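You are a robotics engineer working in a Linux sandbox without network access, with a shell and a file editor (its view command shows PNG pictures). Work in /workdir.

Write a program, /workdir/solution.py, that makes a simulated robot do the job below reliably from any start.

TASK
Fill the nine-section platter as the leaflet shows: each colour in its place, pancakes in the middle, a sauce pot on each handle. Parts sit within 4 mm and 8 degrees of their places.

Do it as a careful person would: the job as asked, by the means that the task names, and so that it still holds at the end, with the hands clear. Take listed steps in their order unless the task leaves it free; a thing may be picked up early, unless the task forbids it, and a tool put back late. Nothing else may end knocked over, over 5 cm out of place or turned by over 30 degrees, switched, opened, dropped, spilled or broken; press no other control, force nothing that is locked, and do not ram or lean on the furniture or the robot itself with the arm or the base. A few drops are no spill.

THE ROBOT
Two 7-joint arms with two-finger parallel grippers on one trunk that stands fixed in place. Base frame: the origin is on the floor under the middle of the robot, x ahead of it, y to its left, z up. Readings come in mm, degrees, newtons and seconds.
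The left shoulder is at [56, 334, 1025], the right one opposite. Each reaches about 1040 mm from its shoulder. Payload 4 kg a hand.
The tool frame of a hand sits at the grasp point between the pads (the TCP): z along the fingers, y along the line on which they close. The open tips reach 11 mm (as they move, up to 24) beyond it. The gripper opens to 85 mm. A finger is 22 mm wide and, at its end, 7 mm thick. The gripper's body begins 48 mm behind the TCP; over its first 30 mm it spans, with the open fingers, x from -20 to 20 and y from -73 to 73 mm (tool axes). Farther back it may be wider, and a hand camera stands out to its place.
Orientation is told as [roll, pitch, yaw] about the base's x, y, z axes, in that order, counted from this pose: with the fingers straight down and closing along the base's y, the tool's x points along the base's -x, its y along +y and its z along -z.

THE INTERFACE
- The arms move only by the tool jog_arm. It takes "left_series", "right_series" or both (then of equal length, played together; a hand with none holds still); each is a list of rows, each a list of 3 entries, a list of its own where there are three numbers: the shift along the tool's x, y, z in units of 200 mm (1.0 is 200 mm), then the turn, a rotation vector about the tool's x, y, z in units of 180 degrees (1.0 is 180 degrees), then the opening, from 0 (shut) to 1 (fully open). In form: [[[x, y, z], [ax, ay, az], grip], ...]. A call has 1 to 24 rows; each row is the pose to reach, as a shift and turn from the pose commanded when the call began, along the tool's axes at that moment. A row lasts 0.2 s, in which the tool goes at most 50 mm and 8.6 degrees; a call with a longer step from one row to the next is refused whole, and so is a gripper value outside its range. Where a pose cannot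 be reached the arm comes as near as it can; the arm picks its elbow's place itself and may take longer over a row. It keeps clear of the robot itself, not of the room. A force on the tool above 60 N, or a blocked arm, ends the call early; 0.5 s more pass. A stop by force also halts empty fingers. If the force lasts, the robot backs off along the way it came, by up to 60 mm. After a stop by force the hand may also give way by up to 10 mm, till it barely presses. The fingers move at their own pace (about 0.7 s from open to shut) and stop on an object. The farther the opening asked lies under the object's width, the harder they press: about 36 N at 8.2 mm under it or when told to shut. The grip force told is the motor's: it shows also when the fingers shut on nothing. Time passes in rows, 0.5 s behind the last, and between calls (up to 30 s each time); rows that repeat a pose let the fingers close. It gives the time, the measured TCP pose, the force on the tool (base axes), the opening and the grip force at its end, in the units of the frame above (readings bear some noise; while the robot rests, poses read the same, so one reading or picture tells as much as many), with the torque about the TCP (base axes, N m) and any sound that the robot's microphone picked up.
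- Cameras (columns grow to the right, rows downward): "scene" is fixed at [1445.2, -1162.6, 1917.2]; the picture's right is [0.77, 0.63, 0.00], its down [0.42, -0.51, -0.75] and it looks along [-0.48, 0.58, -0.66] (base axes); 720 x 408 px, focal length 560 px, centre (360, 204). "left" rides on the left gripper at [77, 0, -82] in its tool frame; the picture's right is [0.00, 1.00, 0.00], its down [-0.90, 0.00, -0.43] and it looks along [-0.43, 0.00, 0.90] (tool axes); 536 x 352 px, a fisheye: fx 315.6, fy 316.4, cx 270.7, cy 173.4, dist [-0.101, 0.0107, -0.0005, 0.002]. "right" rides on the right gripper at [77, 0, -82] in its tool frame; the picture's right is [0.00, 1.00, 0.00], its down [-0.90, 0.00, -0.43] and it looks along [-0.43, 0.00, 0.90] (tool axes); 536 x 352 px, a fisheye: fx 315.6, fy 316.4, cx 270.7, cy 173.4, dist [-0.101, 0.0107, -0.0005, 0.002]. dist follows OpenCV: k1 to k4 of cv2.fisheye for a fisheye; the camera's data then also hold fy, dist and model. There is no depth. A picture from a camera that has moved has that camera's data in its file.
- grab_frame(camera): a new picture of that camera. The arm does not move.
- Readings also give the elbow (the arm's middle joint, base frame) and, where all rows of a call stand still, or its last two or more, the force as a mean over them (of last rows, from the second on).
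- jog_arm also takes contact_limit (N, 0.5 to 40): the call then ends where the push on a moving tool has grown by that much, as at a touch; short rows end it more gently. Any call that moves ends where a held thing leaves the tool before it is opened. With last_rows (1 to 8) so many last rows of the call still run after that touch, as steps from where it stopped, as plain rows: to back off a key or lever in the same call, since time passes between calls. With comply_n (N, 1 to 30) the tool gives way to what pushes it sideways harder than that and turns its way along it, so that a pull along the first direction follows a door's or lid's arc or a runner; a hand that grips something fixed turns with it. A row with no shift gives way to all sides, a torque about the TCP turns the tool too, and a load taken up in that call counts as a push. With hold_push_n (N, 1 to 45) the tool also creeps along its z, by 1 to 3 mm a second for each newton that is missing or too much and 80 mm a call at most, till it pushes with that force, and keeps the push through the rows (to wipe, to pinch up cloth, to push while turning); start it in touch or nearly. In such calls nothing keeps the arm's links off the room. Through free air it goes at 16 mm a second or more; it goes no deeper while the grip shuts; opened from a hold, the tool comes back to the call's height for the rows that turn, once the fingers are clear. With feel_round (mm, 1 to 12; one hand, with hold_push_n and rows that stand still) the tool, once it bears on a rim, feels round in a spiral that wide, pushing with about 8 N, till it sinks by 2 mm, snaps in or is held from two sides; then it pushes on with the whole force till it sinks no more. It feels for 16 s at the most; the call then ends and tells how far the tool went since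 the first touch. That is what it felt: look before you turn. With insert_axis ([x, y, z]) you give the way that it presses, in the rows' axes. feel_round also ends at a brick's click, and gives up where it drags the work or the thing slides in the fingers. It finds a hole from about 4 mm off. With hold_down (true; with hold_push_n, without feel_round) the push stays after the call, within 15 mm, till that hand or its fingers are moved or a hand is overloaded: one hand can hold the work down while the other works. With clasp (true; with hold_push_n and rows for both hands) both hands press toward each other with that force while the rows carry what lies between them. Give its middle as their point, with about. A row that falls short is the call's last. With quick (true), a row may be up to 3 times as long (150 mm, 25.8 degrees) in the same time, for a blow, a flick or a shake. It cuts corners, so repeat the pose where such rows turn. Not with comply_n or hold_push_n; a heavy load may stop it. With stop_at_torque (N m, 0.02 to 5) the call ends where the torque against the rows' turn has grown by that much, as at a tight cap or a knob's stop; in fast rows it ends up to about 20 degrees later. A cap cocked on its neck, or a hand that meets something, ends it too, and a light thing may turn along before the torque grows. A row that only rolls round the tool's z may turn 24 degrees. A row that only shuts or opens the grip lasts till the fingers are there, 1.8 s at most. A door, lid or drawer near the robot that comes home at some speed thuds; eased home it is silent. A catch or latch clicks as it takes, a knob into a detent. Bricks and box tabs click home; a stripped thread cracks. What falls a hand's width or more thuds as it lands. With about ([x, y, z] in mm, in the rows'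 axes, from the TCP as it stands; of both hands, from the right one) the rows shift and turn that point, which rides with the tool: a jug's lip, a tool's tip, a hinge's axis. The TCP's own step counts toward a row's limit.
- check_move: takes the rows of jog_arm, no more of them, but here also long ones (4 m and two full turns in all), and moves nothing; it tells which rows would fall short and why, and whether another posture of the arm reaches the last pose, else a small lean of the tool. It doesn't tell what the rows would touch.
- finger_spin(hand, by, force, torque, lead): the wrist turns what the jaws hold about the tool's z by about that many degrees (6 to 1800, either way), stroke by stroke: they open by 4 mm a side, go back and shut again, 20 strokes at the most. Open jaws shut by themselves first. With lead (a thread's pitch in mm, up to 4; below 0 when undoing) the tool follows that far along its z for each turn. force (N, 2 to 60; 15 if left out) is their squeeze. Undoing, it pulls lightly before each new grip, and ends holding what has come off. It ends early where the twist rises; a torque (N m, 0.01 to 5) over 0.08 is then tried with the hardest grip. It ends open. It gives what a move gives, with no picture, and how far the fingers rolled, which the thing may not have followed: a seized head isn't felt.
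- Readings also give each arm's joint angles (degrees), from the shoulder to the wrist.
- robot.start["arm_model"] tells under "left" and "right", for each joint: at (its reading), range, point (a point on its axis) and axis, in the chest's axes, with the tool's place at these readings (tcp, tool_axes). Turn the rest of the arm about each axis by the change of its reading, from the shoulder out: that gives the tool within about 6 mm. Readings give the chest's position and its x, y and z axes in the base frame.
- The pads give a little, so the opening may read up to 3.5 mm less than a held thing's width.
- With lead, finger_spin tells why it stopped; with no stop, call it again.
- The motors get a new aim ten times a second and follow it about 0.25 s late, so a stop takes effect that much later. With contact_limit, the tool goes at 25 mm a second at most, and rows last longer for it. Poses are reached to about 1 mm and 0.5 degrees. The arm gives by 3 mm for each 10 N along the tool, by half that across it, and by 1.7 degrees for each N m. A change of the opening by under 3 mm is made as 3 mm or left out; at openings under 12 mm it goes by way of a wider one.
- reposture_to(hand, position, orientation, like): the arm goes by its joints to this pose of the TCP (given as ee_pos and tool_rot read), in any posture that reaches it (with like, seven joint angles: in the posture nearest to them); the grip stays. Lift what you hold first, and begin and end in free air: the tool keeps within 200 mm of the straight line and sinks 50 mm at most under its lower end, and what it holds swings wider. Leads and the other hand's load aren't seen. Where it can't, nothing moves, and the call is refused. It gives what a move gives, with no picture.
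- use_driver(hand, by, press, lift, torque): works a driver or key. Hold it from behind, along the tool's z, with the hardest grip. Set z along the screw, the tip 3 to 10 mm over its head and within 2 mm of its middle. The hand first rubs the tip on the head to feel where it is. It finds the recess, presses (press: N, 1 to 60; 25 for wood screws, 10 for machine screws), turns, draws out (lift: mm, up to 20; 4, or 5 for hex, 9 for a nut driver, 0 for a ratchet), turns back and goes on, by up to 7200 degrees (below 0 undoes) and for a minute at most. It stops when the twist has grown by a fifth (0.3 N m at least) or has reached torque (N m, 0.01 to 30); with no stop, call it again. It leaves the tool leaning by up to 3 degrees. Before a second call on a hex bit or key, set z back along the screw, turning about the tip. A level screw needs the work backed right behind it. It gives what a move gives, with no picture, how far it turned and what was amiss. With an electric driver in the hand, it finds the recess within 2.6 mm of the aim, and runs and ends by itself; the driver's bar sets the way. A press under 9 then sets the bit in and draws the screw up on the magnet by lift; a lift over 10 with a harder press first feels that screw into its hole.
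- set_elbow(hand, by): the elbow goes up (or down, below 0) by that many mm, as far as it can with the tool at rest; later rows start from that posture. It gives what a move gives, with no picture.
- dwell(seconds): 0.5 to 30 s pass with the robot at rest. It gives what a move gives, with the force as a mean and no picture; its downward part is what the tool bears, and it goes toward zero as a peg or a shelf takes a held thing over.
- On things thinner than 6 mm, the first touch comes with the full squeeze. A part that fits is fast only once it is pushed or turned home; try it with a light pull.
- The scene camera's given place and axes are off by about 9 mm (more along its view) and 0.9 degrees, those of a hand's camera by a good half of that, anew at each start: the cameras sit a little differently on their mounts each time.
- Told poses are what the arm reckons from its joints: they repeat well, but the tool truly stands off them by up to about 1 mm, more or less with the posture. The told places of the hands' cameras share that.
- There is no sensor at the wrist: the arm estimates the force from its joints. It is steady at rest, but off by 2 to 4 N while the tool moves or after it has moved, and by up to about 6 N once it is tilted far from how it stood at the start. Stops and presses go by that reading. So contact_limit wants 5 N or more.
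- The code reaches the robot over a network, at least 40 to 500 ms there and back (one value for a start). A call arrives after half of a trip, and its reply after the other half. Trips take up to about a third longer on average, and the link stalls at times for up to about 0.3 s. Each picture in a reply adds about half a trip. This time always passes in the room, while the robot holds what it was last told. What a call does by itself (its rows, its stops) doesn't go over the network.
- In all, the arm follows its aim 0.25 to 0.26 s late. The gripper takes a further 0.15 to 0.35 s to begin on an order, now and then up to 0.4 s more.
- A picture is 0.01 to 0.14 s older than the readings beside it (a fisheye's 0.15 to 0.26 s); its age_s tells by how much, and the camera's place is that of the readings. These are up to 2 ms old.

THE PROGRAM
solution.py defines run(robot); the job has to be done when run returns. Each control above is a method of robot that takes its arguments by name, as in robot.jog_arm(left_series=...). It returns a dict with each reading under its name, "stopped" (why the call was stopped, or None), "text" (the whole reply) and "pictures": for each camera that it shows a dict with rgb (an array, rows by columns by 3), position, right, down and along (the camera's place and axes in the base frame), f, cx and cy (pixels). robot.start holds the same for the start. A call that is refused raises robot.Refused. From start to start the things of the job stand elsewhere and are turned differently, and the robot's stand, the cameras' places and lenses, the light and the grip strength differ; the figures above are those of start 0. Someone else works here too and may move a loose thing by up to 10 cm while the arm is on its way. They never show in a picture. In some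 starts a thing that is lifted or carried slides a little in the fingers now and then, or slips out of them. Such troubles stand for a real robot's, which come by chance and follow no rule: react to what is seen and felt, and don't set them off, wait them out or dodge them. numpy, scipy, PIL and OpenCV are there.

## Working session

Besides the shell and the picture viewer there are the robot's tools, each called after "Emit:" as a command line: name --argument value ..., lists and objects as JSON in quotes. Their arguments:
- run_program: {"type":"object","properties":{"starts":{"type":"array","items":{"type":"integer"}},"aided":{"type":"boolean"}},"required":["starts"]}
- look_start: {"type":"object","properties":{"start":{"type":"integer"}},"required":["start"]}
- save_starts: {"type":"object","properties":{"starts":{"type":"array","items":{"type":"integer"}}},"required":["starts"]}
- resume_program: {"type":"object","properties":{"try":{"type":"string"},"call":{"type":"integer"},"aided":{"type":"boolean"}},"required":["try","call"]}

Start 0 reads:
time_s: 0.0
left_ee_pos: [302.2, 580.2, 1114.5]
left_tool_rot: [0.0, 0.0, 0.0]
left_ft_force: [0.0, 0.0, 0.0]
left_torque: [0.0, 0.0, 0.0]
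left_finger_gap: 85.2
left_finger_force: 0.1
left_joint angles: [-46.8, 4.7, -0.7, 89.0, 0.1, 86.3, -133.9]
left_elbow: [80.0, 359.1, 1444.0]
right_ee_pos: [324.6, -559.4, 1174.3]
right_tool_rot: [0.0, 0.0, 0.0]
right_ft_force: [0.0, 0.0, 0.0]
right_torque: [0.0, 0.0, 0.0]
right_finger_gap: 85.2
right_finger_force: 0.0
right_joint angles: [-9.4, 5.1, 36.2, 78.5, -3.0, 97.4, -134.9]
right_elbow: [99.7, -343.0, 1444.0]
chest position: [0.1, -0.2, 1024.7]
chest axes: [[1.0, -0.0002, 0.0], [0.0002, 1.0, 0.0], [0.0, 0.0, 1.0]]
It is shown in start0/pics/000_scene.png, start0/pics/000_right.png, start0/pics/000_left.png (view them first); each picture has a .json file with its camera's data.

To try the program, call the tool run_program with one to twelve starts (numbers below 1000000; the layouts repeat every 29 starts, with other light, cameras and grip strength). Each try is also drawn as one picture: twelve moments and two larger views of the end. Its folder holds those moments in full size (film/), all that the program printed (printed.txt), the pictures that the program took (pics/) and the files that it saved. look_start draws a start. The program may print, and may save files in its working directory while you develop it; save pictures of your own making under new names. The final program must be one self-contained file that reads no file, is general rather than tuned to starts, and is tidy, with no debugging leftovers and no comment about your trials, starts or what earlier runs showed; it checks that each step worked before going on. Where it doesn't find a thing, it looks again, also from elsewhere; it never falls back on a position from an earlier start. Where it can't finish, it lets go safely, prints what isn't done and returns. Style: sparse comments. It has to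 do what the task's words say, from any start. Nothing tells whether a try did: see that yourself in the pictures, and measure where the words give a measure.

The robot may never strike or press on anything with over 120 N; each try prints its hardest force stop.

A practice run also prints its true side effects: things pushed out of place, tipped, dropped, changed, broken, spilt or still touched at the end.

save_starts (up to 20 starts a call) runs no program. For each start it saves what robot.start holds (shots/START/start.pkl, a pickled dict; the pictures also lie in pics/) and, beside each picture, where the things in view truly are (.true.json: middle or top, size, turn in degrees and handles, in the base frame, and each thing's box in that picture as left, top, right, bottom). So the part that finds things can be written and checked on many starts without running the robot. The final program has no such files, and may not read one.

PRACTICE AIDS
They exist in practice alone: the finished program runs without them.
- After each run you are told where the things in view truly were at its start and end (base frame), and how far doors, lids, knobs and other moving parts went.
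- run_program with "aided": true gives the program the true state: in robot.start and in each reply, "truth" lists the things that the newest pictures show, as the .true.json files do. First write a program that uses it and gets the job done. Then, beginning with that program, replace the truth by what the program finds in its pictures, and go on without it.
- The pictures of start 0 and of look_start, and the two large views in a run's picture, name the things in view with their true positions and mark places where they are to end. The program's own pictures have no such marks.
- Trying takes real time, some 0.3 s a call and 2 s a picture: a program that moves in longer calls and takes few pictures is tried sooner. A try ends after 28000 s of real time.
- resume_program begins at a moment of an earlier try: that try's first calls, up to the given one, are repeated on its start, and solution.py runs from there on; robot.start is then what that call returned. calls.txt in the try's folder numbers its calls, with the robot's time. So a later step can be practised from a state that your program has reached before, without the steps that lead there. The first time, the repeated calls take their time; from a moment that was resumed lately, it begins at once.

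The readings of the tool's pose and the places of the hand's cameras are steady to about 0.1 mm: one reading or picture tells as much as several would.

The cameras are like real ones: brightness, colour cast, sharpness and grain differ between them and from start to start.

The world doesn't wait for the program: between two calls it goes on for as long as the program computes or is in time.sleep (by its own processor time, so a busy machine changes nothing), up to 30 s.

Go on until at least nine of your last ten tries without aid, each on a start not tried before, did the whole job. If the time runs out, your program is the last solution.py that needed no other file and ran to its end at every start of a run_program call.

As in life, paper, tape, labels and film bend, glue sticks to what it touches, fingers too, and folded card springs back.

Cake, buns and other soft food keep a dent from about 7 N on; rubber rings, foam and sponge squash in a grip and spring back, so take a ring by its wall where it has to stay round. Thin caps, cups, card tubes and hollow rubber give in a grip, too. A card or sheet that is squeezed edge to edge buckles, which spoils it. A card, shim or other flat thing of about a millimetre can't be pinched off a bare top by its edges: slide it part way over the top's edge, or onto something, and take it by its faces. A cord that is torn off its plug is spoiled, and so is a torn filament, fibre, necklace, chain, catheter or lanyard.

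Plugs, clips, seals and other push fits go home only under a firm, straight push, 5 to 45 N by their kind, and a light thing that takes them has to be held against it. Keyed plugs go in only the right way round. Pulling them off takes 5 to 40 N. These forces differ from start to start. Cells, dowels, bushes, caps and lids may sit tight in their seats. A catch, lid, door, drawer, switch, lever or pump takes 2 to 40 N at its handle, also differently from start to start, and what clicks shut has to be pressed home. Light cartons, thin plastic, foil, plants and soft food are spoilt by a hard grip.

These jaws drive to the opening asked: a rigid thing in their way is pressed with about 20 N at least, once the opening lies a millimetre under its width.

```bash
cd /workdir; ls -laR . | head -50; cat start0/pics/*.json; nproc; free -g; python3 -c "import cv2, scipy, numpy; print(cv2.__version__, scipy.__version__, numpy.__version__)"; pip list 2>/dev/null
```

```text
.:
total 16
drwxr-xr-x  4 agent agent 4096 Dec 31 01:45 .
drwxr-xr-x 22 root  root  4096 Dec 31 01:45 ..
drwxr-xr-x  2 agent agent 4096 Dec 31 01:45 pics
drwxr-xr-x  3 agent agent 4096 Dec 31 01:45 start0

./pics:
total 8
drwxr-xr-x 2 agent agent 4096 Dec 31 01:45 .
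drwxr-xr-x 4 agent agent 4096 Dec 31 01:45 ..

./start0:
total 12
drwxr-xr-x 3 agent agent 4096 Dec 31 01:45 .
drwxr-xr-x 4 agent agent 4096 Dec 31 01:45 ..
drwxr-xr-x 2 agent agent 4096 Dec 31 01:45 pics

./start0/pics:
total 1068
drwxr-xr-x 2 agent agent   4096 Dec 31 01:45 .
drwxr-xr-x 3 agent agent   4096 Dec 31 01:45 ..
-rw-r--r-- 1 agent agent    270 Jan  1  1970 000_left.json
-rw-r--r-- 1 agent agent 237704 Jan  1  1970 000_left.png
-rw-r--r-- 1 agent agent    269 Jan  1  1970 000_right.json
-rw-r--r-- 1 agent agent 294364 Jan  1  1970 000_right.png
-rw-r--r-- 1 agent agent    194 Jan  1  1970 000_scene.json
-rw-r--r-- 1 agent agent 535258 Jan  1  1970 000_scene.png
{"position": [226.4, 580.1, 1196.1], "right": [0.0006, 1.0, -0.0001], "down": [0.9026, -0.0006, 0.4305], "along": [0.4305, -0.0004, -0.9026], "f": 315.6, "cx": 270.7, "cy": 173.4, "fy": 316.4, "dist": [-0.101, 0.0107, -0.0005, 0.002], "model": "fisheye", "age_s": 0.236}{"position": [248.2, -559.0, 1255.2], "right": [0.0009, 1.0, -0.0001], "down": [0.9024, -0.0008, 0.431], "along": [0.431, -0.0005, -0.9024], "f": 315.6, "cx": 270.7, "cy": 173.4, "fy": 316.4, "dist": [-0.101, 0.0107, -0.0005, 0.002], "model": "fisheye", "age_s": 0.208}{"position": [1445.2, -1162.6, 1917.2], "right": [0.7742, 0.633, 0.0], "down": [0.4161, -0.5089, -0.7535], "along": [-0.477, 0.5834, -0.6574], "f": 560.5, "cx": 360.0, "cy": 204.0, "age_s": 0.1}2
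               total        used        free      shared  buff/cache   available
Mem:               3           0           3           0           0           3
Swap:              0           0           0
4.12.0 1.16.1 2.3.5
```

View /workdir/start0/pics/000_scene.png

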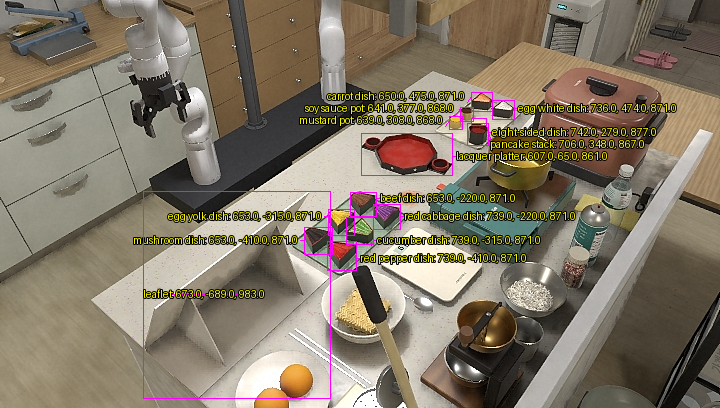

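View /workdir/start0/pics/000_left.png

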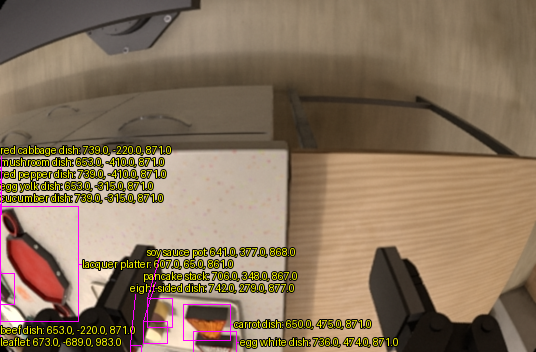

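View /workdir/start0/pics/000_right.png

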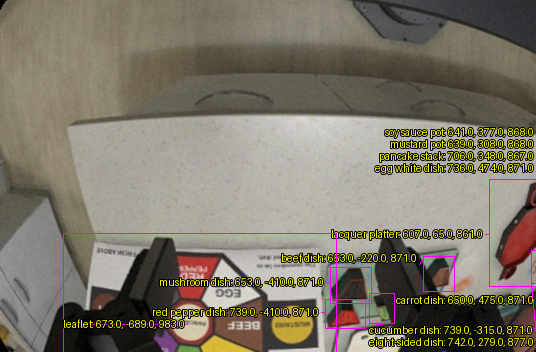

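Emit:
save_starts --starts '[0,1,2,3,4,5,6,7,8,9,10,11,12,13,14,15,16,17,18,19]'

```text
shots/0: start.pkl, pics/000_scene.true.json, pics/000_right.true.json, pics/000_left.true.json
shots/1: start.pkl, pics/000_scene.true.json, pics/000_right.true.json, pics/000_left.true.json
shots/2: start.pkl, pics/000_scene.true.json, pics/000_right.true.json, pics/000_left.true.json
shots/3: start.pkl, pics/000_scene.true.json, pics/000_right.true.json, pics/000_left.true.json
shots/4: start.pkl, pics/000_scene.true.json, pics/000_right.true.json, pics/000_left.true.json
shots/5: start.pkl, pics/000_scene.true.json, pics/000_right.true.json, pics/000_left.true.json
shots/6: start.pkl, pics/000_scene.true.json, pics/000_right.true.json, pics/000_left.true.json
shots/7: start.pkl, pics/000_scene.true.json, pics/000_right.true.json, pics/000_left.true.json
shots/8: start.pkl, pics/000_scene.true.json, pics/000_right.true.json, pics/000_left.true.json
shots/9: start.pkl, pics/000_scene.true.json, pics/000_right.true.json, pics/000_left.true.json
shots/10: start.pkl, pics/000_scene.true.json, pics/000_right.true.json, pics/000_left.true.json
shots/11: start.pkl, pics/000_scene.true.json, pics/000_right.true.json, pics/000_left.true.json
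shots/12: start.pkl, pics/000_scene.true.json, pics/000_right.true.json, pics/000_left.true.json
shots/13: start.pkl, pics/000_scene.true.json, pics/000_right.true.json, pics/000_left.true.json
shots/14: start.pkl, pics/000_scene.true.json, pics/000_right.true.json, pics/000_left.true.json
shots/15: start.pkl, pics/000_scene.true.json, pics/000_right.true.json, pics/000_left.true.json
shots/16: start.pkl, pics/000_scene.true.json, pics/000_right.true.json, pics/000_left.true.json
shots/17: start.pkl, pics/000_scene.true.json, pics/000_right.true.json, pics/000_left.true.json
shots/18: start.pkl, pics/000_scene.true.json, pics/000_right.true.json, pics/000_left.true.json
shots/19: start.pkl, pics/000_scene.true.json, pics/000_right.true.json, pics/000_left.true.json
```

Emit:
look_start --start 1

```text
time_s: 0.0
left_ee_pos: [429.6, 163.5, 1128.3]
left_tool_rot: [0.0, 0.0, 0.0]
left_ft_force: [0.0, 0.0, 0.0]
left_torque: [0.0, 0.0, 0.0]
left_finger_gap: 85.3
left_finger_force: 0.0
left_joint angles: [7.2, 14.0, -22.9, 76.5, 5.4, 90.7, 150.7]
left_elbow: [158.9, 322.9, 1433.9]
right_ee_pos: [304.0, -581.0, 1179.4]
right_tool_rot: [0.0, 0.0, 0.0]
right_ft_force: [0.0, 0.0, 0.0]
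right_torque: [0.0, 0.0, 0.0]
right_finger_gap: 85.3
right_finger_force: 0.0
right_joint angles: [-19.5, 5.1, 30.4, 77.2, -2.6, 98.4, -130.6]
right_elbow: [95.9, -349.2, 1444.0]
chest position: [-0.1, -0.0, 1024.6]
chest axes: [[1.0, 0.0, 0.0], [0.0, 1.0, 0.0], [0.0, 0.0, 1.0]]
pictures: runs/002_start1/pics/000_scene.png, runs/002_start1/pics/000_right.png, runs/002_start1/pics/000_left.png
```

```bash
cd /workdir; ls -R shots/0 runs; cat shots/0/pics/000_scene.true.json; echo; python3 -c "
import pickle
d=pickle.load(open('shots/0/start.pkl','rb'))
for k,v in d.items():
    if k=='pictures':
        for c,p in v.items(): print(c,{a:(b if a!='rgb' else b.shape) for a,b in p.items()})
    else: print(k,':',v)
"
```

```text
runs:
002_start1

runs/002_start1:
pics

runs/002_start1/pics:
000_left.json
000_left.png
000_right.json
000_right.png
000_scene.json
000_scene.png

shots/0:
pics
start.pkl

shots/0/pics:
000_left.json
000_left.png
000_left.true.json
000_right.json
000_right.png
000_right.true.json
000_scene.json
000_scene.png
000_scene.true.json
{"time_s": 0.0, "things": [{"name": "lacquer platter", "centre": [607.0, 65.0, 861.0], "size": [300.0, 186.0, 22.0], "yaw": -171.0, "tilt": 0, "foot_top_z": [850.0, 872.0], "box": [361, 133, 452, 175]}, {"name": "cucumber dish", "centre": [739.0, -315.0, 871.0], "size": [71.0, 57.0, 34.0], "yaw": 92.0, "tilt": 0, "foot_top_z": [854.0, 888.0], "box": [346, 217, 373, 244]}, {"name": "egg yolk dish", "centre": [653.0, -315.0, 871.0], "size": [71.0, 57.0, 34.0], "yaw": -89.0, "tilt": 0, "foot_top_z": [854.0, 888.0], "box": [328, 209, 354, 235]}, {"name": "beef dish", "centre": [653.0, -220.0, 871.0], "size": [71.0, 57.0, 34.0], "yaw": -90.0, "tilt": 0, "foot_top_z": [854.0, 888.0], "box": [350, 192, 376, 216]}, {"name": "egg white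 dish", "centre": [736.0, 474.0, 871.0], "size": [71.0, 57.0, 34.0], "yaw": 89.0, "tilt": 0, "foot_top_z": [854.0, 888.0], "box": [492, 100, 514, 119]}, {"name": "red pepper dish", "centre": [739.0, -410.0, 871.0], "size": [71.0, 57.0, 34.0], "yaw": -87.0, "tilt": 0, "foot_top_z": [854.0, 888.0], "box": [327, 241, 356, 270]}, {"name": "mushroom dish", "centre": [653.0, -410.0, 871.0], "size": [71.0, 57.0, 34.0], "yaw": -94.0, "tilt": 0, "foot_top_z": [854.0, 888.0], "box": [304, 227, 332, 254]}, {"name": "carrot dish", "centre": [650.0, 475.0, 871.0], "size": [71.0, 57.0, 34.0], "yaw": 92.0, "tilt": 0, "foot_top_z": [854.0, 888.0], "box": [471, 92, 492, 111]}, {"name": "red cabbage dish", "centre": [739.0, -220.0, 871.0], "size": [71.0, 57.0, 34.0], "yaw": -90.0, "tilt": 0, "foot_top_z": [854.0, 888.0], "box": [373, 204, 400, 229]}, {"name": "eight-sided dish", "centre": [742.0, 279.0, 877.0], "size": [58.0, 58.0, 46.0], "yaw": -90.0, "tilt": 0, "foot_top_z": [854.0, 900.0], "box": [467, 123, 488, 145]}, {"name": "pancake stack", "centre": [706.0, 348.0, 867.0], "size": [46.0, 46.0, 26.0], "yaw": 87.0, "tilt": 0, "foot_top_z": [854.0, 880.0], "box": [471, 118, 486, 125]}, {"name": "mustard pot", "centre": [639.0, 308.0, 868.0], "size": [42.0, 42.0, 29.0], "yaw": 80.0, "tilt": 0, "foot_top_z": [854.0, 883.0], "box": [449, 116, 462, 129]}, {"name": "soy sauce pot", "centre": [641.0, 377.0, 868.0], "size": [42.0, 42.0, 29.0], "yaw": -176.0, "tilt": 0, "foot_top_z": [854.0, 883.0], "box": [460, 107, 473, 121]}, {"name": "leaflet", "centre": [673.0, -689.0, 983.0], "size": [420.0, 193.0, 265.0], "yaw": -89.0, "tilt": 0, "foot_top_z": [850.0, 1115.0], "box": [143, 191, 330, 398]}]}
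stopped : None
text : time_s: 0.0
left_ee_pos: [302.2, 580.2, 1114.5]
left_tool_rot: [0.0, 0.0, 0.0]
left_ft_force: [0.0, 0.0, 0.0]
left_torque: [0.0, 0.0, 0.0]
left_finger_gap: 85.2
left_finger_force: 0.1
left_joint angles: [-46.8, 4.7, -0.7, 89.0, 0.1, 86.3, -133.9]
left_elbow: [80.0, 359.1, 1444.0]
right_ee_pos: [324.6, -559.4, 1174.3]
right_tool_rot: [0.0, 0.0, 0.0]
right_ft_force: [0.0, 0.0, 0.0]
right_torque: [0.0, 0.0, 0.0]
right_finger_gap: 85.2
right_finger_force: 0.0
right_joint angles: [-9.4, 5.1, 36.2, 78.5, -3.0, 97.4, -134.9]
right_elbow: [99.7, -343.0, 1444.0]
chest position: [0.1, -0.2, 1024.7]
chest axes: [[1.0, -0.0002, 0.0], [0.0002, 1.0, 0.0], [0.0, 0.0, 1.0]]
time_s : 0.0
left_ee_pos : [302.2, 580.2, 1114.5]
left_tool_rot : [0.0, 0.0, 0.0]
left_ft_force : [0.0, 0.0, 0.0]
left_torque : [0.0, 0.0, 0.0]
left_finger_gap : 85.2
left_finger_force : 0.1
left_joint angles : [-46.8, 4.7, -0.7, 89.0, 0.1, 86.3, -133.9]
left_elbow : [80.0, 359.1, 1444.0]
right_ee_pos : [324.6, -559.4, 1174.3]
right_tool_rot : [0.0, 0.0, 0.0]
right_ft_force : [0.0, 0.0, 0.0]
right_torque : [0.0, 0.0, 0.0]
right_finger_gap : 85.2
right_finger_force : 0.0
right_joint angles : [-9.4, 5.1, 36.2, 78.5, -3.0, 97.4, -134.9]
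right_elbow : [99.7, -343.0, 1444.0]
chest position : [0.1, -0.2, 1024.7]
chest axes : [[1.0, -0.0002, 0.0], [0.0002, 1.0, 0.0], [0.0, 0.0, 1.0]]
scene {'position': array([ 1445.2, -1162.6,  1917.2]), 'right': array([0.7742, 0.633 , 0.    ]), 'down': array([ 0.4161, -0.5089, -0.7535]), 'along': array([-0.477 ,  0.5834, -0.6574]), 'f': 560.5, 'cx': 360.0, 'cy': 204.0, 'age_s': 0.1, 'rgb': (408, 720, 3)}
right {'position': array([ 248.2, -559. , 1255.2]), 'right': array([ 9.e-04,  1.e+00, -1.e-04]), 'down': array([ 9.024e-01, -8.000e-04,  4.310e-01]), 'along': array([ 4.310e-01, -5.000e-04, -9.024e-01]), 'f': 315.6, 'cx': 270.7, 'cy': 173.4, 'fy': 316.4, 'dist': array([-0.101 ,  0.0107, -0.0005,  0.002 ]), 'model': 'fisheye', 'age_s': 0.208, 'rgb': (352, 536, 3)}
left {'position': array([ 226.4,  580.1, 1196.1]), 'right': array([ 6.e-04,  1.e+00, -1.e-04]), 'down': array([ 9.026e-01, -6.000e-04,  4.305e-01]), 'along': array([ 4.305e-01, -4.000e-04, -9.026e-01]), 'f': 315.6, 'cx': 270.7, 'cy': 173.4, 'fy': 316.4, 'dist': array([-0.101 ,  0.0107, -0.0005,  0.002 ]), 'model': 'fisheye', 'age_s': 0.236, 'rgb': (352, 536, 3)}
arm_model : {'left': {'at': [-46.82, 4.72, -0.7, 88.96, 0.06, 86.33, -133.88], 'range': [[-175.0, 175.0], [-126.0, 126.0], [-175.0, 175.0], [2.0, 145.0], [-175.0, 175.0], [-117.0, 117.0], [-175.0, 175.0]], 'point': [[60.0, 330.0, -128.4], [56.1, 333.7, 0.0], [63.3, 350.7, 209.7], [79.7, 358.9, 419.3], [228.5, 504.4, 406.0], [301.9, 580.5, 399.2], [302.0, 580.3, 231.7]], 'axis': [[0.0, 0.0, -1.0], [-0.7292, 0.6843, 0.0], [0.0563, 0.06, 0.9966], [-0.7208, 0.6931, -0.001], [0.6917, 0.7193, -0.0642], [-0.7208, 0.6932, 0.0001], [-0.0002, -0.0001, -1.0]], 'slides': [False, False, False, False, False, False, False], 'tcp': [302.0, 580.3, 89.7], 'tool_axes': [[-1.0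, 0.0, 0.0002], [0.0, 1.0, -0.0001], [-0.0002, -0.0001, -1.0]]}, 'right': {'at': [-9.39, 5.11, 36.18, 78.46, -3.04, 97.39, -134.94], 'range': [[-175.0, 175.0], [-126.0, 126.0], [-175.0, 175.0], [2.0, 145.0], [-175.0, 175.0], [-117.0, 117.0], [-175.0, 175.0]], 'point': [[60.0, -330.0, -128.4], [59.1, -335.3, 0.0], [76.6, -344.7, 209.5], [99.6, -343.2, 418.8], [250.1, -485.1, 445.3], [324.4, -559.3, 458.9], [324.6, -559.2, 291.5]], 'axis': [[0.0, 0.0, 1.0], [0.1631, 0.9866, 0.0], [-0.0879, 0.0145, -0.996], [0.7117, 0.7005, -0.0526], [-0.7004, 0.702, -0.1288], [0.7079, 0.7063, -0.0001], [-0.0001, 0.0002, 1.0]], 'slides': [False, False, False, False, False, False, False], 'tcp': [324.6, -559.3, 149.4], 'tool_axes': [[-1.0, 0.0, -0.0001], [0.0, 1.0, -0.0002], [0.0001, -0.0002, -1.0]]}}
```

View /workdir/runs/002_start1/pics/000_scene.png

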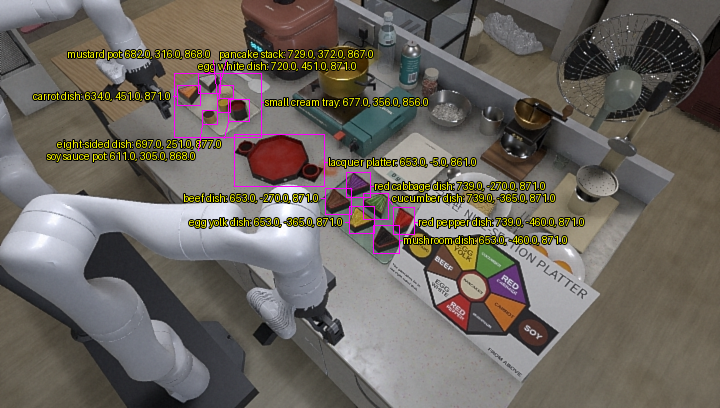

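Emit:
save_starts --starts '[20,21,22,23,24,25,26,27,28]'

```text
shots/20: start.pkl, pics/000_scene.true.json, pics/000_right.true.json, pics/000_left.true.json
shots/21: start.pkl, pics/000_scene.true.json, pics/000_right.true.json, pics/000_left.true.json
shots/22: start.pkl, pics/000_scene.true.json, pics/000_right.true.json, pics/000_left.true.json
shots/23: start.pkl, pics/000_scene.true.json, pics/000_right.true.json, pics/000_left.true.json
shots/24: start.pkl, pics/000_scene.true.json, pics/000_right.true.json, pics/000_left.true.json
shots/25: start.pkl, pics/000_scene.true.json, pics/000_right.true.json, pics/000_left.true.json
shots/26: start.pkl, pics/000_scene.true.json, pics/000_right.true.json, pics/000_left.true.json
shots/27: start.pkl, pics/000_scene.true.json, pics/000_right.true.json, pics/000_left.true.json
shots/28: start.pkl, pics/000_scene.true.json, pics/000_right.true.json, pics/000_left.true.json
```

```bash
cd /workdir; mkdir -p v; cat > mont.py <<'E'
import pickle, numpy as np, cv2, json
for g in range(0,29,6):
    ims=[]
    for s in range(g,g+6):
        if s>28: ims.append(np.zeros((408,720,3),np.uint8)); continue
        d=pickle.load(open(f'shots/{s}/start.pkl','rb'))
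        im=d['pictures']['scene']['rgb'][...,::-1].copy()
        cv2.putText(im,str(s),(5,25),0,0.9,(0,255,255),2)
        ims.append(im)
    cv2.imwrite(f'v/m{g}.png',np.vstack([np.hstack(ims[i:i+2]) for i in (0,2,4)]))
for s in range(29):
    d=pickle.load(open(f'shots/{s}/start.pkl','rb'))
    T={}
    for c in ('scene','left','right'):
        for t in json.load(open(f'shots/{s}/pics/000_{c}.true.json'))['things']: T[t['name']]=t
    print(s,d['left_ee_pos'],d['left_tool_rot'],d['right_ee_pos'],d['right_tool_rot'],d['chest position'],d['pictures']['scene']['position'],d['pictures']['scene']['f'],d['pictures']['left']['f'])
    for n,t in sorted(T.items()): print('    ',n,t['centre'],t['size'],t['yaw'])
E
python3 mont.py > v/all.txt; grep -v '^   ' v/all.txt; grep -E 'platter|leaflet|tray' v/all.txt | sort -s -k1,1
```

```text
0 [302.2, 580.2, 1114.5] [0.0, 0.0, 0.0] [324.6, -559.4, 1174.3] [0.0, 0.0, 0.0] [0.1, -0.2, 1024.7] [ 1445.2 -1162.6  1917.2] 560.5 315.6
1 [429.6, 163.5, 1128.3] [0.0, 0.0, 0.0] [304.0, -581.0, 1179.4] [0.0, 0.0, 0.0] [-0.1, -0.0, 1024.6] [ 167.1 -815.  1925.5] 435.9 315.6
2 [323.2, 560.6, 1175.2] [0.0, 0.0, 0.0] [306.1, -578.4, 1178.1] [0.1, 0.0, 0.0] [0.0, 0.0, 1024.8] [ -42.1 -875.8 2279.3] 560.5 315.6
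3 [297.9, 580.0, 1121.1] [0.0, 0.1, 0.0] [413.6, -202.5, 1121.5] [0.0, 0.0, -0.2] [-0.0, 0.3, 1024.7] [ -50.4 -916.3 2207.6] 560.5 315.6
     lacquer platter [607.0, 65.0, 861.0] [300.0, 186.0, 22.0] -171.0
     lacquer platter [653.0, -5.0, 861.0] [300.0, 186.0, 22.0] 109.0
     lacquer platter [648.0, -19.0, 861.0] [300.0, 186.0, 22.0] 136.0
     lacquer platter [633.0, 16.0, 861.0] [300.0, 186.0, 22.0] -167.0
     leaflet [673.0, -689.0, 983.0] [420.0, 193.0, 265.0] -89.0
     small cream tray [677.0, 356.0, 856.0] [290.0, 180.0, 12.0] -90.0Traceback (most recent call last):
  File "/workdir/mont.py", line 17, in <module>
    for n,t in sorted(T.items()): print('    ',n,t['centre'],t['size'],t['yaw'])
                                                             ~^^^^^^^^
KeyError: 'size'
```

View /workdir/v/m0.png

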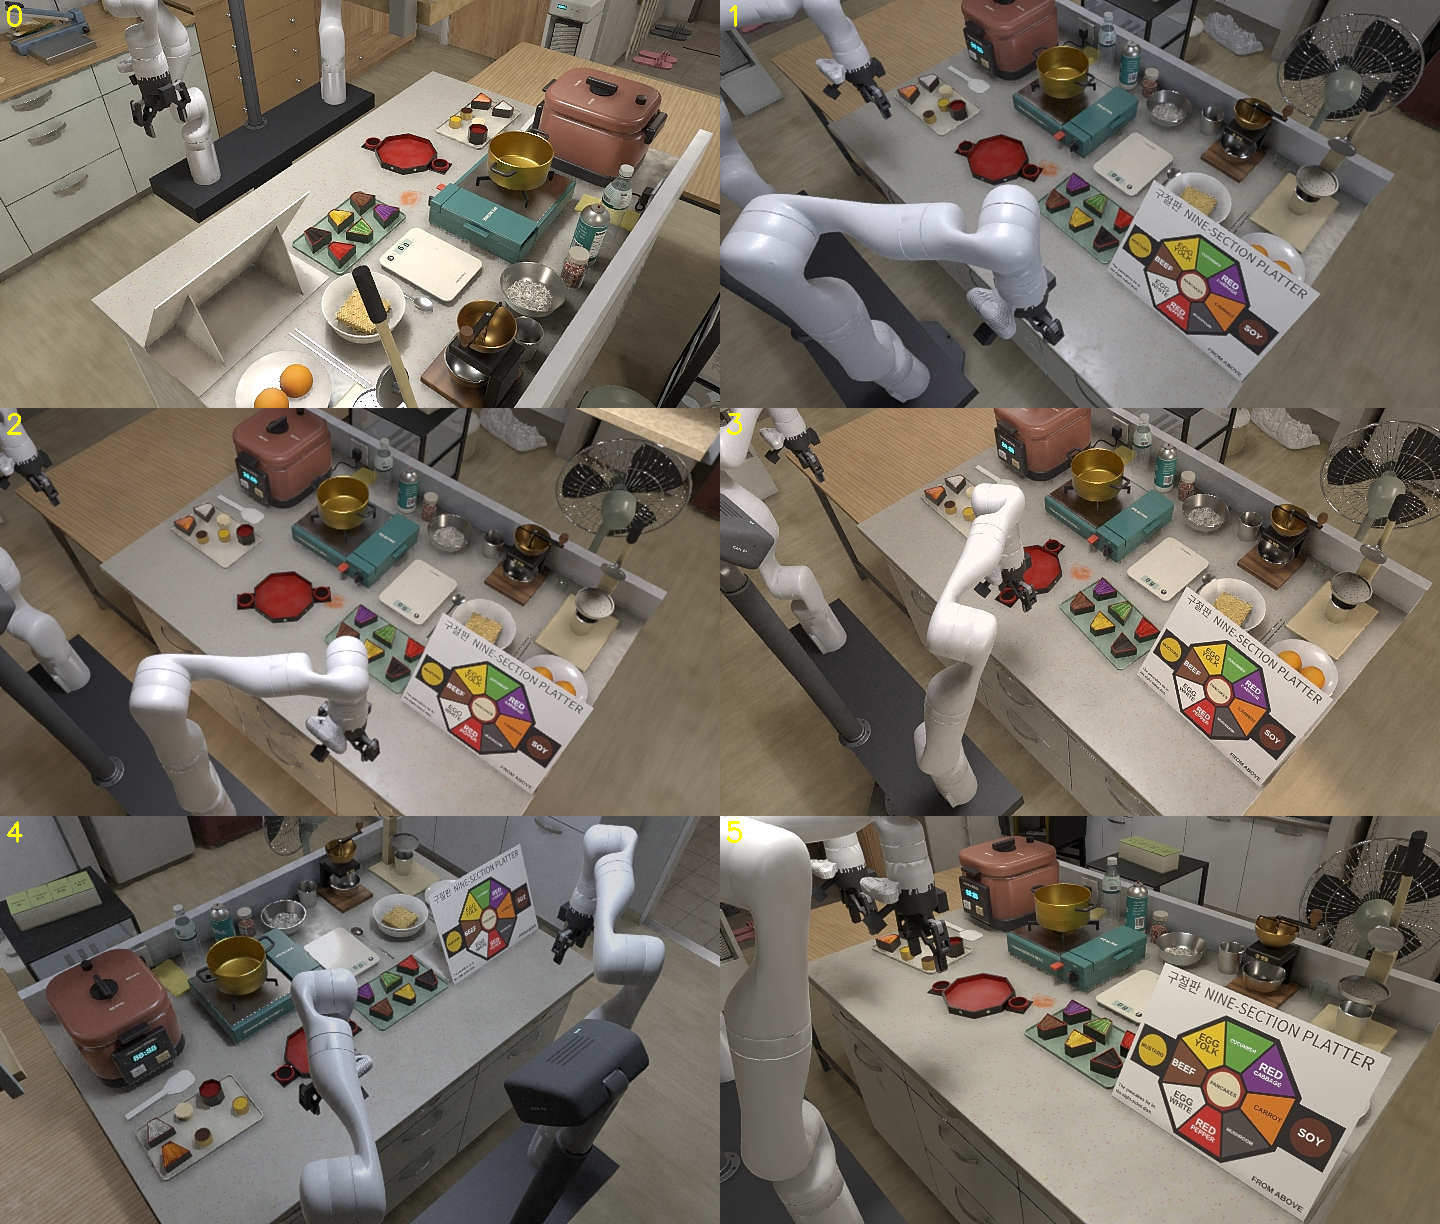

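```bash
cd /workdir; sed -i "s/print('    ',n,t\['centre'\],t\['size'\],t\['yaw'\])/print('    ',s,n,t.get('centre'),t.get('size'),t.get('yaw'), t if 'size' not in t else '')/" mont.py; python3 mont.py > v/all.txt; grep -v '^   ' v/all.txt; grep -E 'platter|leaflet|tray' v/all.txt | sort -s -k2,2; grep None v/all.txt | head
```

```text
0 [302.2, 580.2, 1114.5] [0.0, 0.0, 0.0] [324.6, -559.4, 1174.3] [0.0, 0.0, 0.0] [0.1, -0.2, 1024.7] [ 1445.2 -1162.6  1917.2] 560.5 315.6
1 [429.6, 163.5, 1128.3] [0.0, 0.0, 0.0] [304.0, -581.0, 1179.4] [0.0, 0.0, 0.0] [-0.1, -0.0, 1024.6] [ 167.1 -815.  1925.5] 435.9 315.6
2 [323.2, 560.6, 1175.2] [0.0, 0.0, 0.0] [306.1, -578.4, 1178.1] [0.1, 0.0, 0.0] [0.0, 0.0, 1024.8] [ -42.1 -875.8 2279.3] 560.5 315.6
3 [297.9, 580.0, 1121.1] [0.0, 0.1, 0.0] [413.6, -202.5, 1121.5] [0.0, 0.0, -0.2] [-0.0, 0.3, 1024.7] [ -50.4 -916.3 2207.6] 560.5 315.6
4 [346.4, 146.2, 1193.0] [0.0, 0.1, -0.1] [305.9, -579.5, 1176.1] [0.0, 0.0, 0.0] [0.2, -0.0, 1024.8] [-166.6  491.4 2160.9] 560.5 315.6
5 [438.0, 141.2, 1090.7] [0.0, 0.0, 0.0] [402.7, -222.3, 1150.4] [0.1, 0.0, -0.1] [-0.0, -0.0, 1024.7] [   12.7 -1003.4  1606.7] 492.7 315.6
6 [430.3, 162.3, 1095.9] [0.0, 0.1, 0.1] [319.6, -564.1, 1157.2] [-0.1, 0.1, 0.0] [0.1, 0.2, 1024.9] [-463.2  868.2 2267.9] 560.5 315.6
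7 [400.3, 226.4, 1157.9] [0.0, 0.0, 0.0] [360.2, -108.9, 1184.8] [0.0, 0.1, -0.1] [-0.1, 0.1, 1024.8] [ 1736.9 -1108.2  2253.2] 560.5 315.6
8 [422.9, 179.6, 1124.7] [0.0, 0.0, -0.1] [422.6, -181.2, 1131.0] [0.0, 0.0, -0.1] [0.2, -0.0, 1024.8] [  36.3  832.  1238.4] 560.5 315.6
9 [294.8, 589.6, 1196.3] [0.0, 0.0, 0.0] [366.8, -83.1, 1133.7] [0.0, 0.0, 0.0] [-0.0, -0.1, 1024.9] [  186.  -1097.7  1643. ] 423.8 315.6
10 [415.6, 196.3, 1121.9] [-0.1, 0.0, 0.1] [331.5, -546.0, 1089.1] [0.0, 0.0, 0.0] [0.1, 0.1, 1024.9] [1479.8 -987.1 1935.7] 560.5 315.6
11 [292.6, 591.8, 1176.3] [0.1, -0.1, 0.0] [335.6, -545.4, 1166.3] [0.0, 0.0, 0.0] [0.1, 0.1, 1024.9] [   -5.  -1025.7  2117.2] 550.4 315.6
12 [327.5, 551.6, 1110.7] [0.1, 0.0, 0.1] [293.0, -586.6, 1110.6] [0.0, 0.0, 0.0] [0.1, 0.0, 1024.9] [ 125.5 -906.4 1903.4] 418.6 315.6
13 [437.0, 324.0, 1111.5] [0.1, 0.0, 0.2] [453.9, -73.3, 1101.9] [0.0, 0.0, 0.0] [-0.0, 0.1, 1024.7] [ -522.1 -1228.1  1957.1] 560.5 315.6
14 [422.6, 181.0, 1091.4] [-0.1, 0.0, 0.0] [321.8, -559.7, 1094.5] [0.1, -0.2, -0.2] [-0.1, -0.1, 1024.8] [ 1152.1 -1143.9  1268.7] 506.8 315.6
15 [437.1, 142.1, 1115.3] [0.0, -0.1, 0.0] [313.7, -571.0, 1163.6] [0.0, 0.0, 0.0] [-0.0, 0.0, 1024.8] [  -22.7 -1046.6  2109.8] 517.6 315.6
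16 [443.7, 120.1, 1136.8] [0.0, 0.0, 0.0] [387.4, -247.9, 1183.3] [-0.2, 0.0, 0.0] [-0.2, 0.0, 1024.9] [ -274.5 -1406.9  1336.4] 560.5 315.6
17 [294.2, 589.1, 1119.1] [0.1, 0.0, -0.1] [331.9, -550.3, 1182.0] [0.0, 0.0, 0.0] [0.0, -0.2, 1024.7] [ 1095.8 -1179.7  1457.8] 453.6 315.6
18 [300.1, 581.5, 1092.4] [0.1, 0.0, 0.1] [322.5, -559.0, 1122.6] [0.0, 0.0, 0.0] [-0.1, 0.0, 1024.8] [  16.3 -860.  2274.2] 560.5 315.6
19 [318.1, 561.4, 1095.4] [-0.1, 0.0, 0.1] [302.4, -578.6, 1094.1] [0.1, 0.1, 0.0] [0.2, 0.1, 1024.7] [  70.4 -805.6 1917.5] 475.7 315.6
20 [293.0, 586.4, 1139.0] [0.1, 0.0, -0.1] [365.2, -88.6, 1184.6] [0.2, -0.1, 0.0] [-0.1, 0.1, 1024.7] [  49.2 -855.5 1834.9] 494.0 315.6
21 [325.8, 186.8, 1195.9] [-0.1, 0.0, 0.0] [442.5, -124.2, 1114.8] [0.0, -0.1, 0.2] [0.0, 0.0, 1024.8] [  -60.6 -1134.2  1194. ] 560.5 315.6
22 [308.2, 575.8, 1178.5] [-0.1, 0.2, -0.2] [425.0, -176.8, 1142.1] [0.0, 0.0, -0.1] [0.0, -0.0, 1024.7] [ -119.1 -1058.1  1363.8] 542.2 315.6
23 [317.7, 564.1, 1121.8] [0.0, 0.0, 0.0] [427.8, -166.8, 1114.7] [0.0, 0.1, 0.0] [-0.1, -0.1, 1024.9] [  -35.5 -1087.1  1513.6] 539.3 315.6
24 [361.3, 284.7, 1165.5] [0.1, 0.0, 0.1] [461.7, -584.0, 1067.7] [0.0, -0.1, 0.0] [-0.2, -0.0, 1024.8] [  146.8 -1089.7  1192.9] 560.5 315.6
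25 [337.2, 543.5, 1153.1] [0.0, 0.0, 0.0] [283.7, -592.4, 1110.6] [0.0, 0.0, 0.0] [-0.0, -0.0, 1024.8] [ 1050.2 -1324.   1335.5] 476.8 315.6
26 [446.8, 109.2, 1109.9] [0.0, 0.0, 0.0] [284.6, -595.8, 1088.4] [-0.1, -0.1, 0.0] [-0.2, -0.0, 1024.7] [  -62.6 -1162.6  2064.2] 560.5 315.6
27 [401.9, 222.3, 1144.0] [0.1, 0.0, 0.1] [319.8, -564.8, 1179.6] [-0.1, -0.1, 0.0] [-0.0, 0.1, 1024.8] [  233.9 -1082.7  1623.3] 416.3 315.6
28 [308.4, 576.2, 1178.9] [-0.1, 0.0, 0.2] [321.2, -562.8, 1155.4] [0.0, -0.1, -0.1] [0.1, 0.1, 1025.0] [ 164.5 -796.6 1944.2] 425.1 315.6
     0 lacquer platter [607.0, 65.0, 861.0] [300.0, 186.0, 22.0] -171.0 
     1 lacquer platter [653.0, -5.0, 861.0] [300.0, 186.0, 22.0] 109.0 
     2 lacquer platter [648.0, -19.0, 861.0] [300.0, 186.0, 22.0] 136.0 
     3 lacquer platter [633.0, 16.0, 861.0] [300.0, 186.0, 22.0] -167.0 
     4 lacquer platter [675.0, -34.0, 861.0] [300.0, 186.0, 22.0] 93.0 
     5 lacquer platter [633.0, -6.0, 861.0] [300.0, 186.0, 22.0] -66.0 
     6 lacquer platter [655.0, 53.0, 861.0] [300.0, 186.0, 22.0] -67.0 
     7 lacquer platter [650.0, 49.0, 861.0] [300.0, 186.0, 22.0] -1.0 
     8 lacquer platter [631.0, 64.0, 861.0] [300.0, 186.0, 22.0] -169.0 
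     9 lacquer platter [615.0, 90.0, 861.0] [300.0, 186.0, 22.0] -172.0 
     10 lacquer platter [624.0, 104.0, 861.0] [300.0, 186.0, 22.0] -170.0 
     11 lacquer platter [695.0, 91.0, 861.0] [300.0, 186.0, 22.0] -92.0 
     12 lacquer platter [664.0, -40.0, 861.0] [300.0, 186.0, 22.0] 8.0 
     13 lacquer platter [651.0, 171.0, 861.0] [300.0, 186.0, 22.0] -22.0 
     14 lacquer platter [649.0, 18.0, 861.0] [300.0, 186.0, 22.0] 160.0 
     15 lacquer platter [601.0, 24.0, 861.0] [300.0, 186.0, 22.0] -20.0 
     16 lacquer platter [722.0, -61.0, 861.0] [300.0, 186.0, 22.0] -87.0 
     17 lacquer platter [607.0, 65.0, 861.0] [300.0, 186.0, 22.0] 165.0 
     18 lacquer platter [631.0, 43.0, 861.0] [300.0, 186.0, 22.0] -62.0 
     19 lacquer platter [664.0, -5.0, 861.0] [300.0, 186.0, 22.0] -122.0 
     20 lacquer platter [702.0, 78.0, 861.0] [300.0, 186.0, 22.0] 83.0 
     21 lacquer platter [651.0, 62.0, 861.0] [300.0, 186.0, 22.0] -168.0 
     22 lacquer platter [630.0, 36.0, 861.0] [300.0, 186.0, 22.0] 14.0 
     23 lacquer platter [644.0, 24.0, 861.0] [300.0, 186.0, 22.0] 174.0 
     24 lacquer platter [649.0, 198.0, 861.0] [300.0, 186.0, 22.0] 173.0 
     25 lacquer platter [706.0, -49.0, 861.0] [300.0, 186.0, 22.0] -78.0 
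     26 lacquer platter [666.0, -57.0, 861.0] [300.0, 186.0, 22.0] 74.0 
     27 lacquer platter [636.0, 23.0, 861.0] [300.0, 186.0, 22.0] 98.0 
     28 lacquer platter [654.0, 29.0, 861.0] [300.0, 186.0, 22.0] -114.0 
     0 leaflet [673.0, -689.0, 983.0] [420.0, 193.0, 265.0] -89.0 
     6 leaflet [683.0, -683.0, 983.0] [420.0, 193.0, 265.0] -89.0 
     10 leaflet [672.0, -667.0, 983.0] [420.0, 193.0, 265.0] -87.0 
     11 leaflet [696.0, -632.0, 983.0] [420.0, 193.0, 265.0] -90.0 
     12 leaflet [667.0, -774.0, 983.0] [420.0, 193.0, 265.0] -92.0 
     14 leaflet [673.0, -675.0, 983.0] [420.0, 193.0, 265.0] -90.0 
     15 leaflet [642.0, -717.0, 983.0] [420.0, 193.0, 265.0] -95.0 
     17 leaflet [638.0, -676.0, 983.0] [420.0, 193.0, 265.0] -92.0 
     18 leaflet [696.0, -682.0, 983.0] [420.0, 193.0, 265.0] -90.0 
     19 leaflet [696.0, -732.0, 983.0] [420.0, 193.0, 265.0] -90.0 
     24 leaflet [696.0, -582.0, 983.0] [420.0, 193.0, 265.0] -90.0 
     27 leaflet [683.0, -680.0, 983.0] [420.0, 193.0, 265.0] -89.0 
     28 leaflet [696.0, -682.0, 983.0] [420.0, 193.0, 265.0] -90.0 
     1 small cream tray [677.0, 356.0, 856.0] [290.0, 180.0, 12.0] -90.0 
     3 small green tray [669.0, -298.0, 856.0] [290.0, 180.0, 12.0] -97.0 
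     5 small cream tray [668.0, 350.0, 856.0] [290.0, 180.0, 12.0] -81.0 
     5 small green tray [696.0, -365.0, 856.0] [290.0, 180.0, 12.0] -90.0 
     6 small cream tray [687.0, 399.0, 856.0] [290.0, 180.0, 12.0] -86.0 
     7 small cream tray [674.0, 353.0, 856.0] [290.0, 180.0, 12.0] -89.0 
     8 small cream tray [680.0, 406.0, 856.0] [290.0, 180.0, 12.0] -92.0 
     8 small green tray [677.0, -282.0, 856.0] [290.0, 180.0, 12.0] -89.0 
     10 small cream tray [677.0, 407.0, 856.0] [290.0, 180.0, 12.0] -85.0 
     13 small cream tray [664.0, 498.0, 856.0] [290.0, 180.0, 12.0] -90.0 
     13 small green tray [657.0, -180.0, 856.0] [290.0, 180.0, 12.0] -88.0 
     14 small cream tray [682.0, 405.0, 856.0] [290.0, 180.0, 12.0] -86.0 
     15 small cream tray [682.0, 359.0, 856.0] [290.0, 180.0, 12.0] -87.0 
     16 small cream tray [673.0, 290.0, 856.0] [290.0, 180.0, 12.0] -83.0 
     21 small green tray [671.0, -314.0, 856.0] [290.0, 180.0, 12.0] -85.0 
     22 small green tray [696.0, -315.0, 856.0] [290.0, 180.0, 12.0] -90.0 
     23 small green tray [659.0, -350.0, 856.0] [290.0, 180.0, 12.0] -89.0 
     26 small cream tray [696.0, 305.0, 856.0] [290.0, 180.0, 12.0] -90.0 
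     27 small cream tray [662.0, 369.0, 856.0] [290.0, 180.0, 12.0] -91.0 
     3 middle island drawer [564.0, -150.0, 713.0] None None {'name': 'middle island drawer', 'centre': [564.0, -150.0, 713.0], 'handles': [[362.0, -150.0, 768.0]], 'moves': 'slides', 'axis': [-1.0, 0.0, 0.0], 'now': 0.0, 'shut_open': [0.0, 359.0]}
     5 left island drawer [564.0, 287.0, 713.0] None None {'name': 'left island drawer', 'centre': [564.0, 287.0, 713.0], 'handles': [[362.0, 287.0, 768.0]], 'moves': 'slides', 'axis': [-1.0, 0.0, 0.0], 'now': 0.0, 'shut_open': [0.0, 359.0]}
     6 left island drawer [564.0, 337.0, 713.0] None None {'name': 'left island drawer', 'centre': [564.0, 337.0, 713.0], 'handles': [[362.0, 337.0, 768.0]], 'moves': 'slides', 'axis': [-1.0, 0.0, 0.0], 'now': 0.0, 'shut_open': [0.0, 359.0], 'box': [568, 138, 577, 141]}
     8 middle island drawer [564.0, -150.0, 713.0] None None {'name': 'middle island drawer', 'centre': [564.0, -150.0, 713.0], 'handles': [[362.0, -150.0, 768.0]], 'moves': 'slides', 'axis': [-1.0, 0.0, 0.0], 'now': 0.0, 'shut_open': [0.0, 359.0]}
     13 middle island drawer [564.0, -50.0, 713.0] None None {'name': 'middle island drawer', 'centre': [564.0, -50.0, 713.0], 'handles': [[362.0, -50.0, 768.0]], 'moves': 'slides', 'axis': [-1.0, 0.0, 0.0], 'now': 0.0, 'shut_open': [0.0, 359.0]}
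     14 left island drawer [564.0, 337.0, 713.0] None None {'name': 'left island drawer', 'centre': [564.0, 337.0, 713.0], 'handles': [[362.0, 337.0, 768.0]], 'moves': 'slides', 'axis': [-1.0, 0.0, 0.0], 'now': 0.0, 'shut_open': [0.0, 359.0], 'box': [535, 141, 590, 153]}
     15 left island drawer [564.0, 287.0, 713.0] None None {'name': 'left island drawer', 'centre': [564.0, 287.0, 713.0], 'handles': [[362.0, 287.0, 768.0]], 'moves': 'slides', 'axis': [-1.0, 0.0, 0.0], 'now': 0.0, 'shut_open': [0.0, 359.0], 'box': [508, 133, 576, 146]}
     21 canister lever [829.0, -113.0, 912.0] None None {'name': 'canister lever', 'centre': [829.0, -113.0, 912.0], 'handles': [[822.0, -113.0, 912.0]], 'moves': 'turns', 'axis': [0.0, -1.0, 0.0], 'pivot': [848.0, -113.0, 912.0], 'now': 0.0, 'shut_open': [0.0, 45.0], 'box': [274, 344, 289, 356]}
     21 middle island drawer [564.0, -200.0, 713.0] None None {'name': 'middle island drawer', 'centre': [564.0, -200.0, 713.0], 'handles': [[362.0, -200.0, 768.0]], 'moves': 'slides', 'axis': [-1.0, 0.0, 0.0], 'now': 0.0, 'shut_open': [0.0, 359.0]}
     23 middle island drawer [564.0, -200.0, 713.0] None None {'name': 'middle island drawer', 'centre': [564.0, -200.0, 713.0], 'handles': [[362.0, -200.0, 768.0]], 'moves': 'slides', 'axis': [-1.0, 0.0, 0.0], 'now': 0.0, 'shut_open': [0.0, 359.0]}
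```

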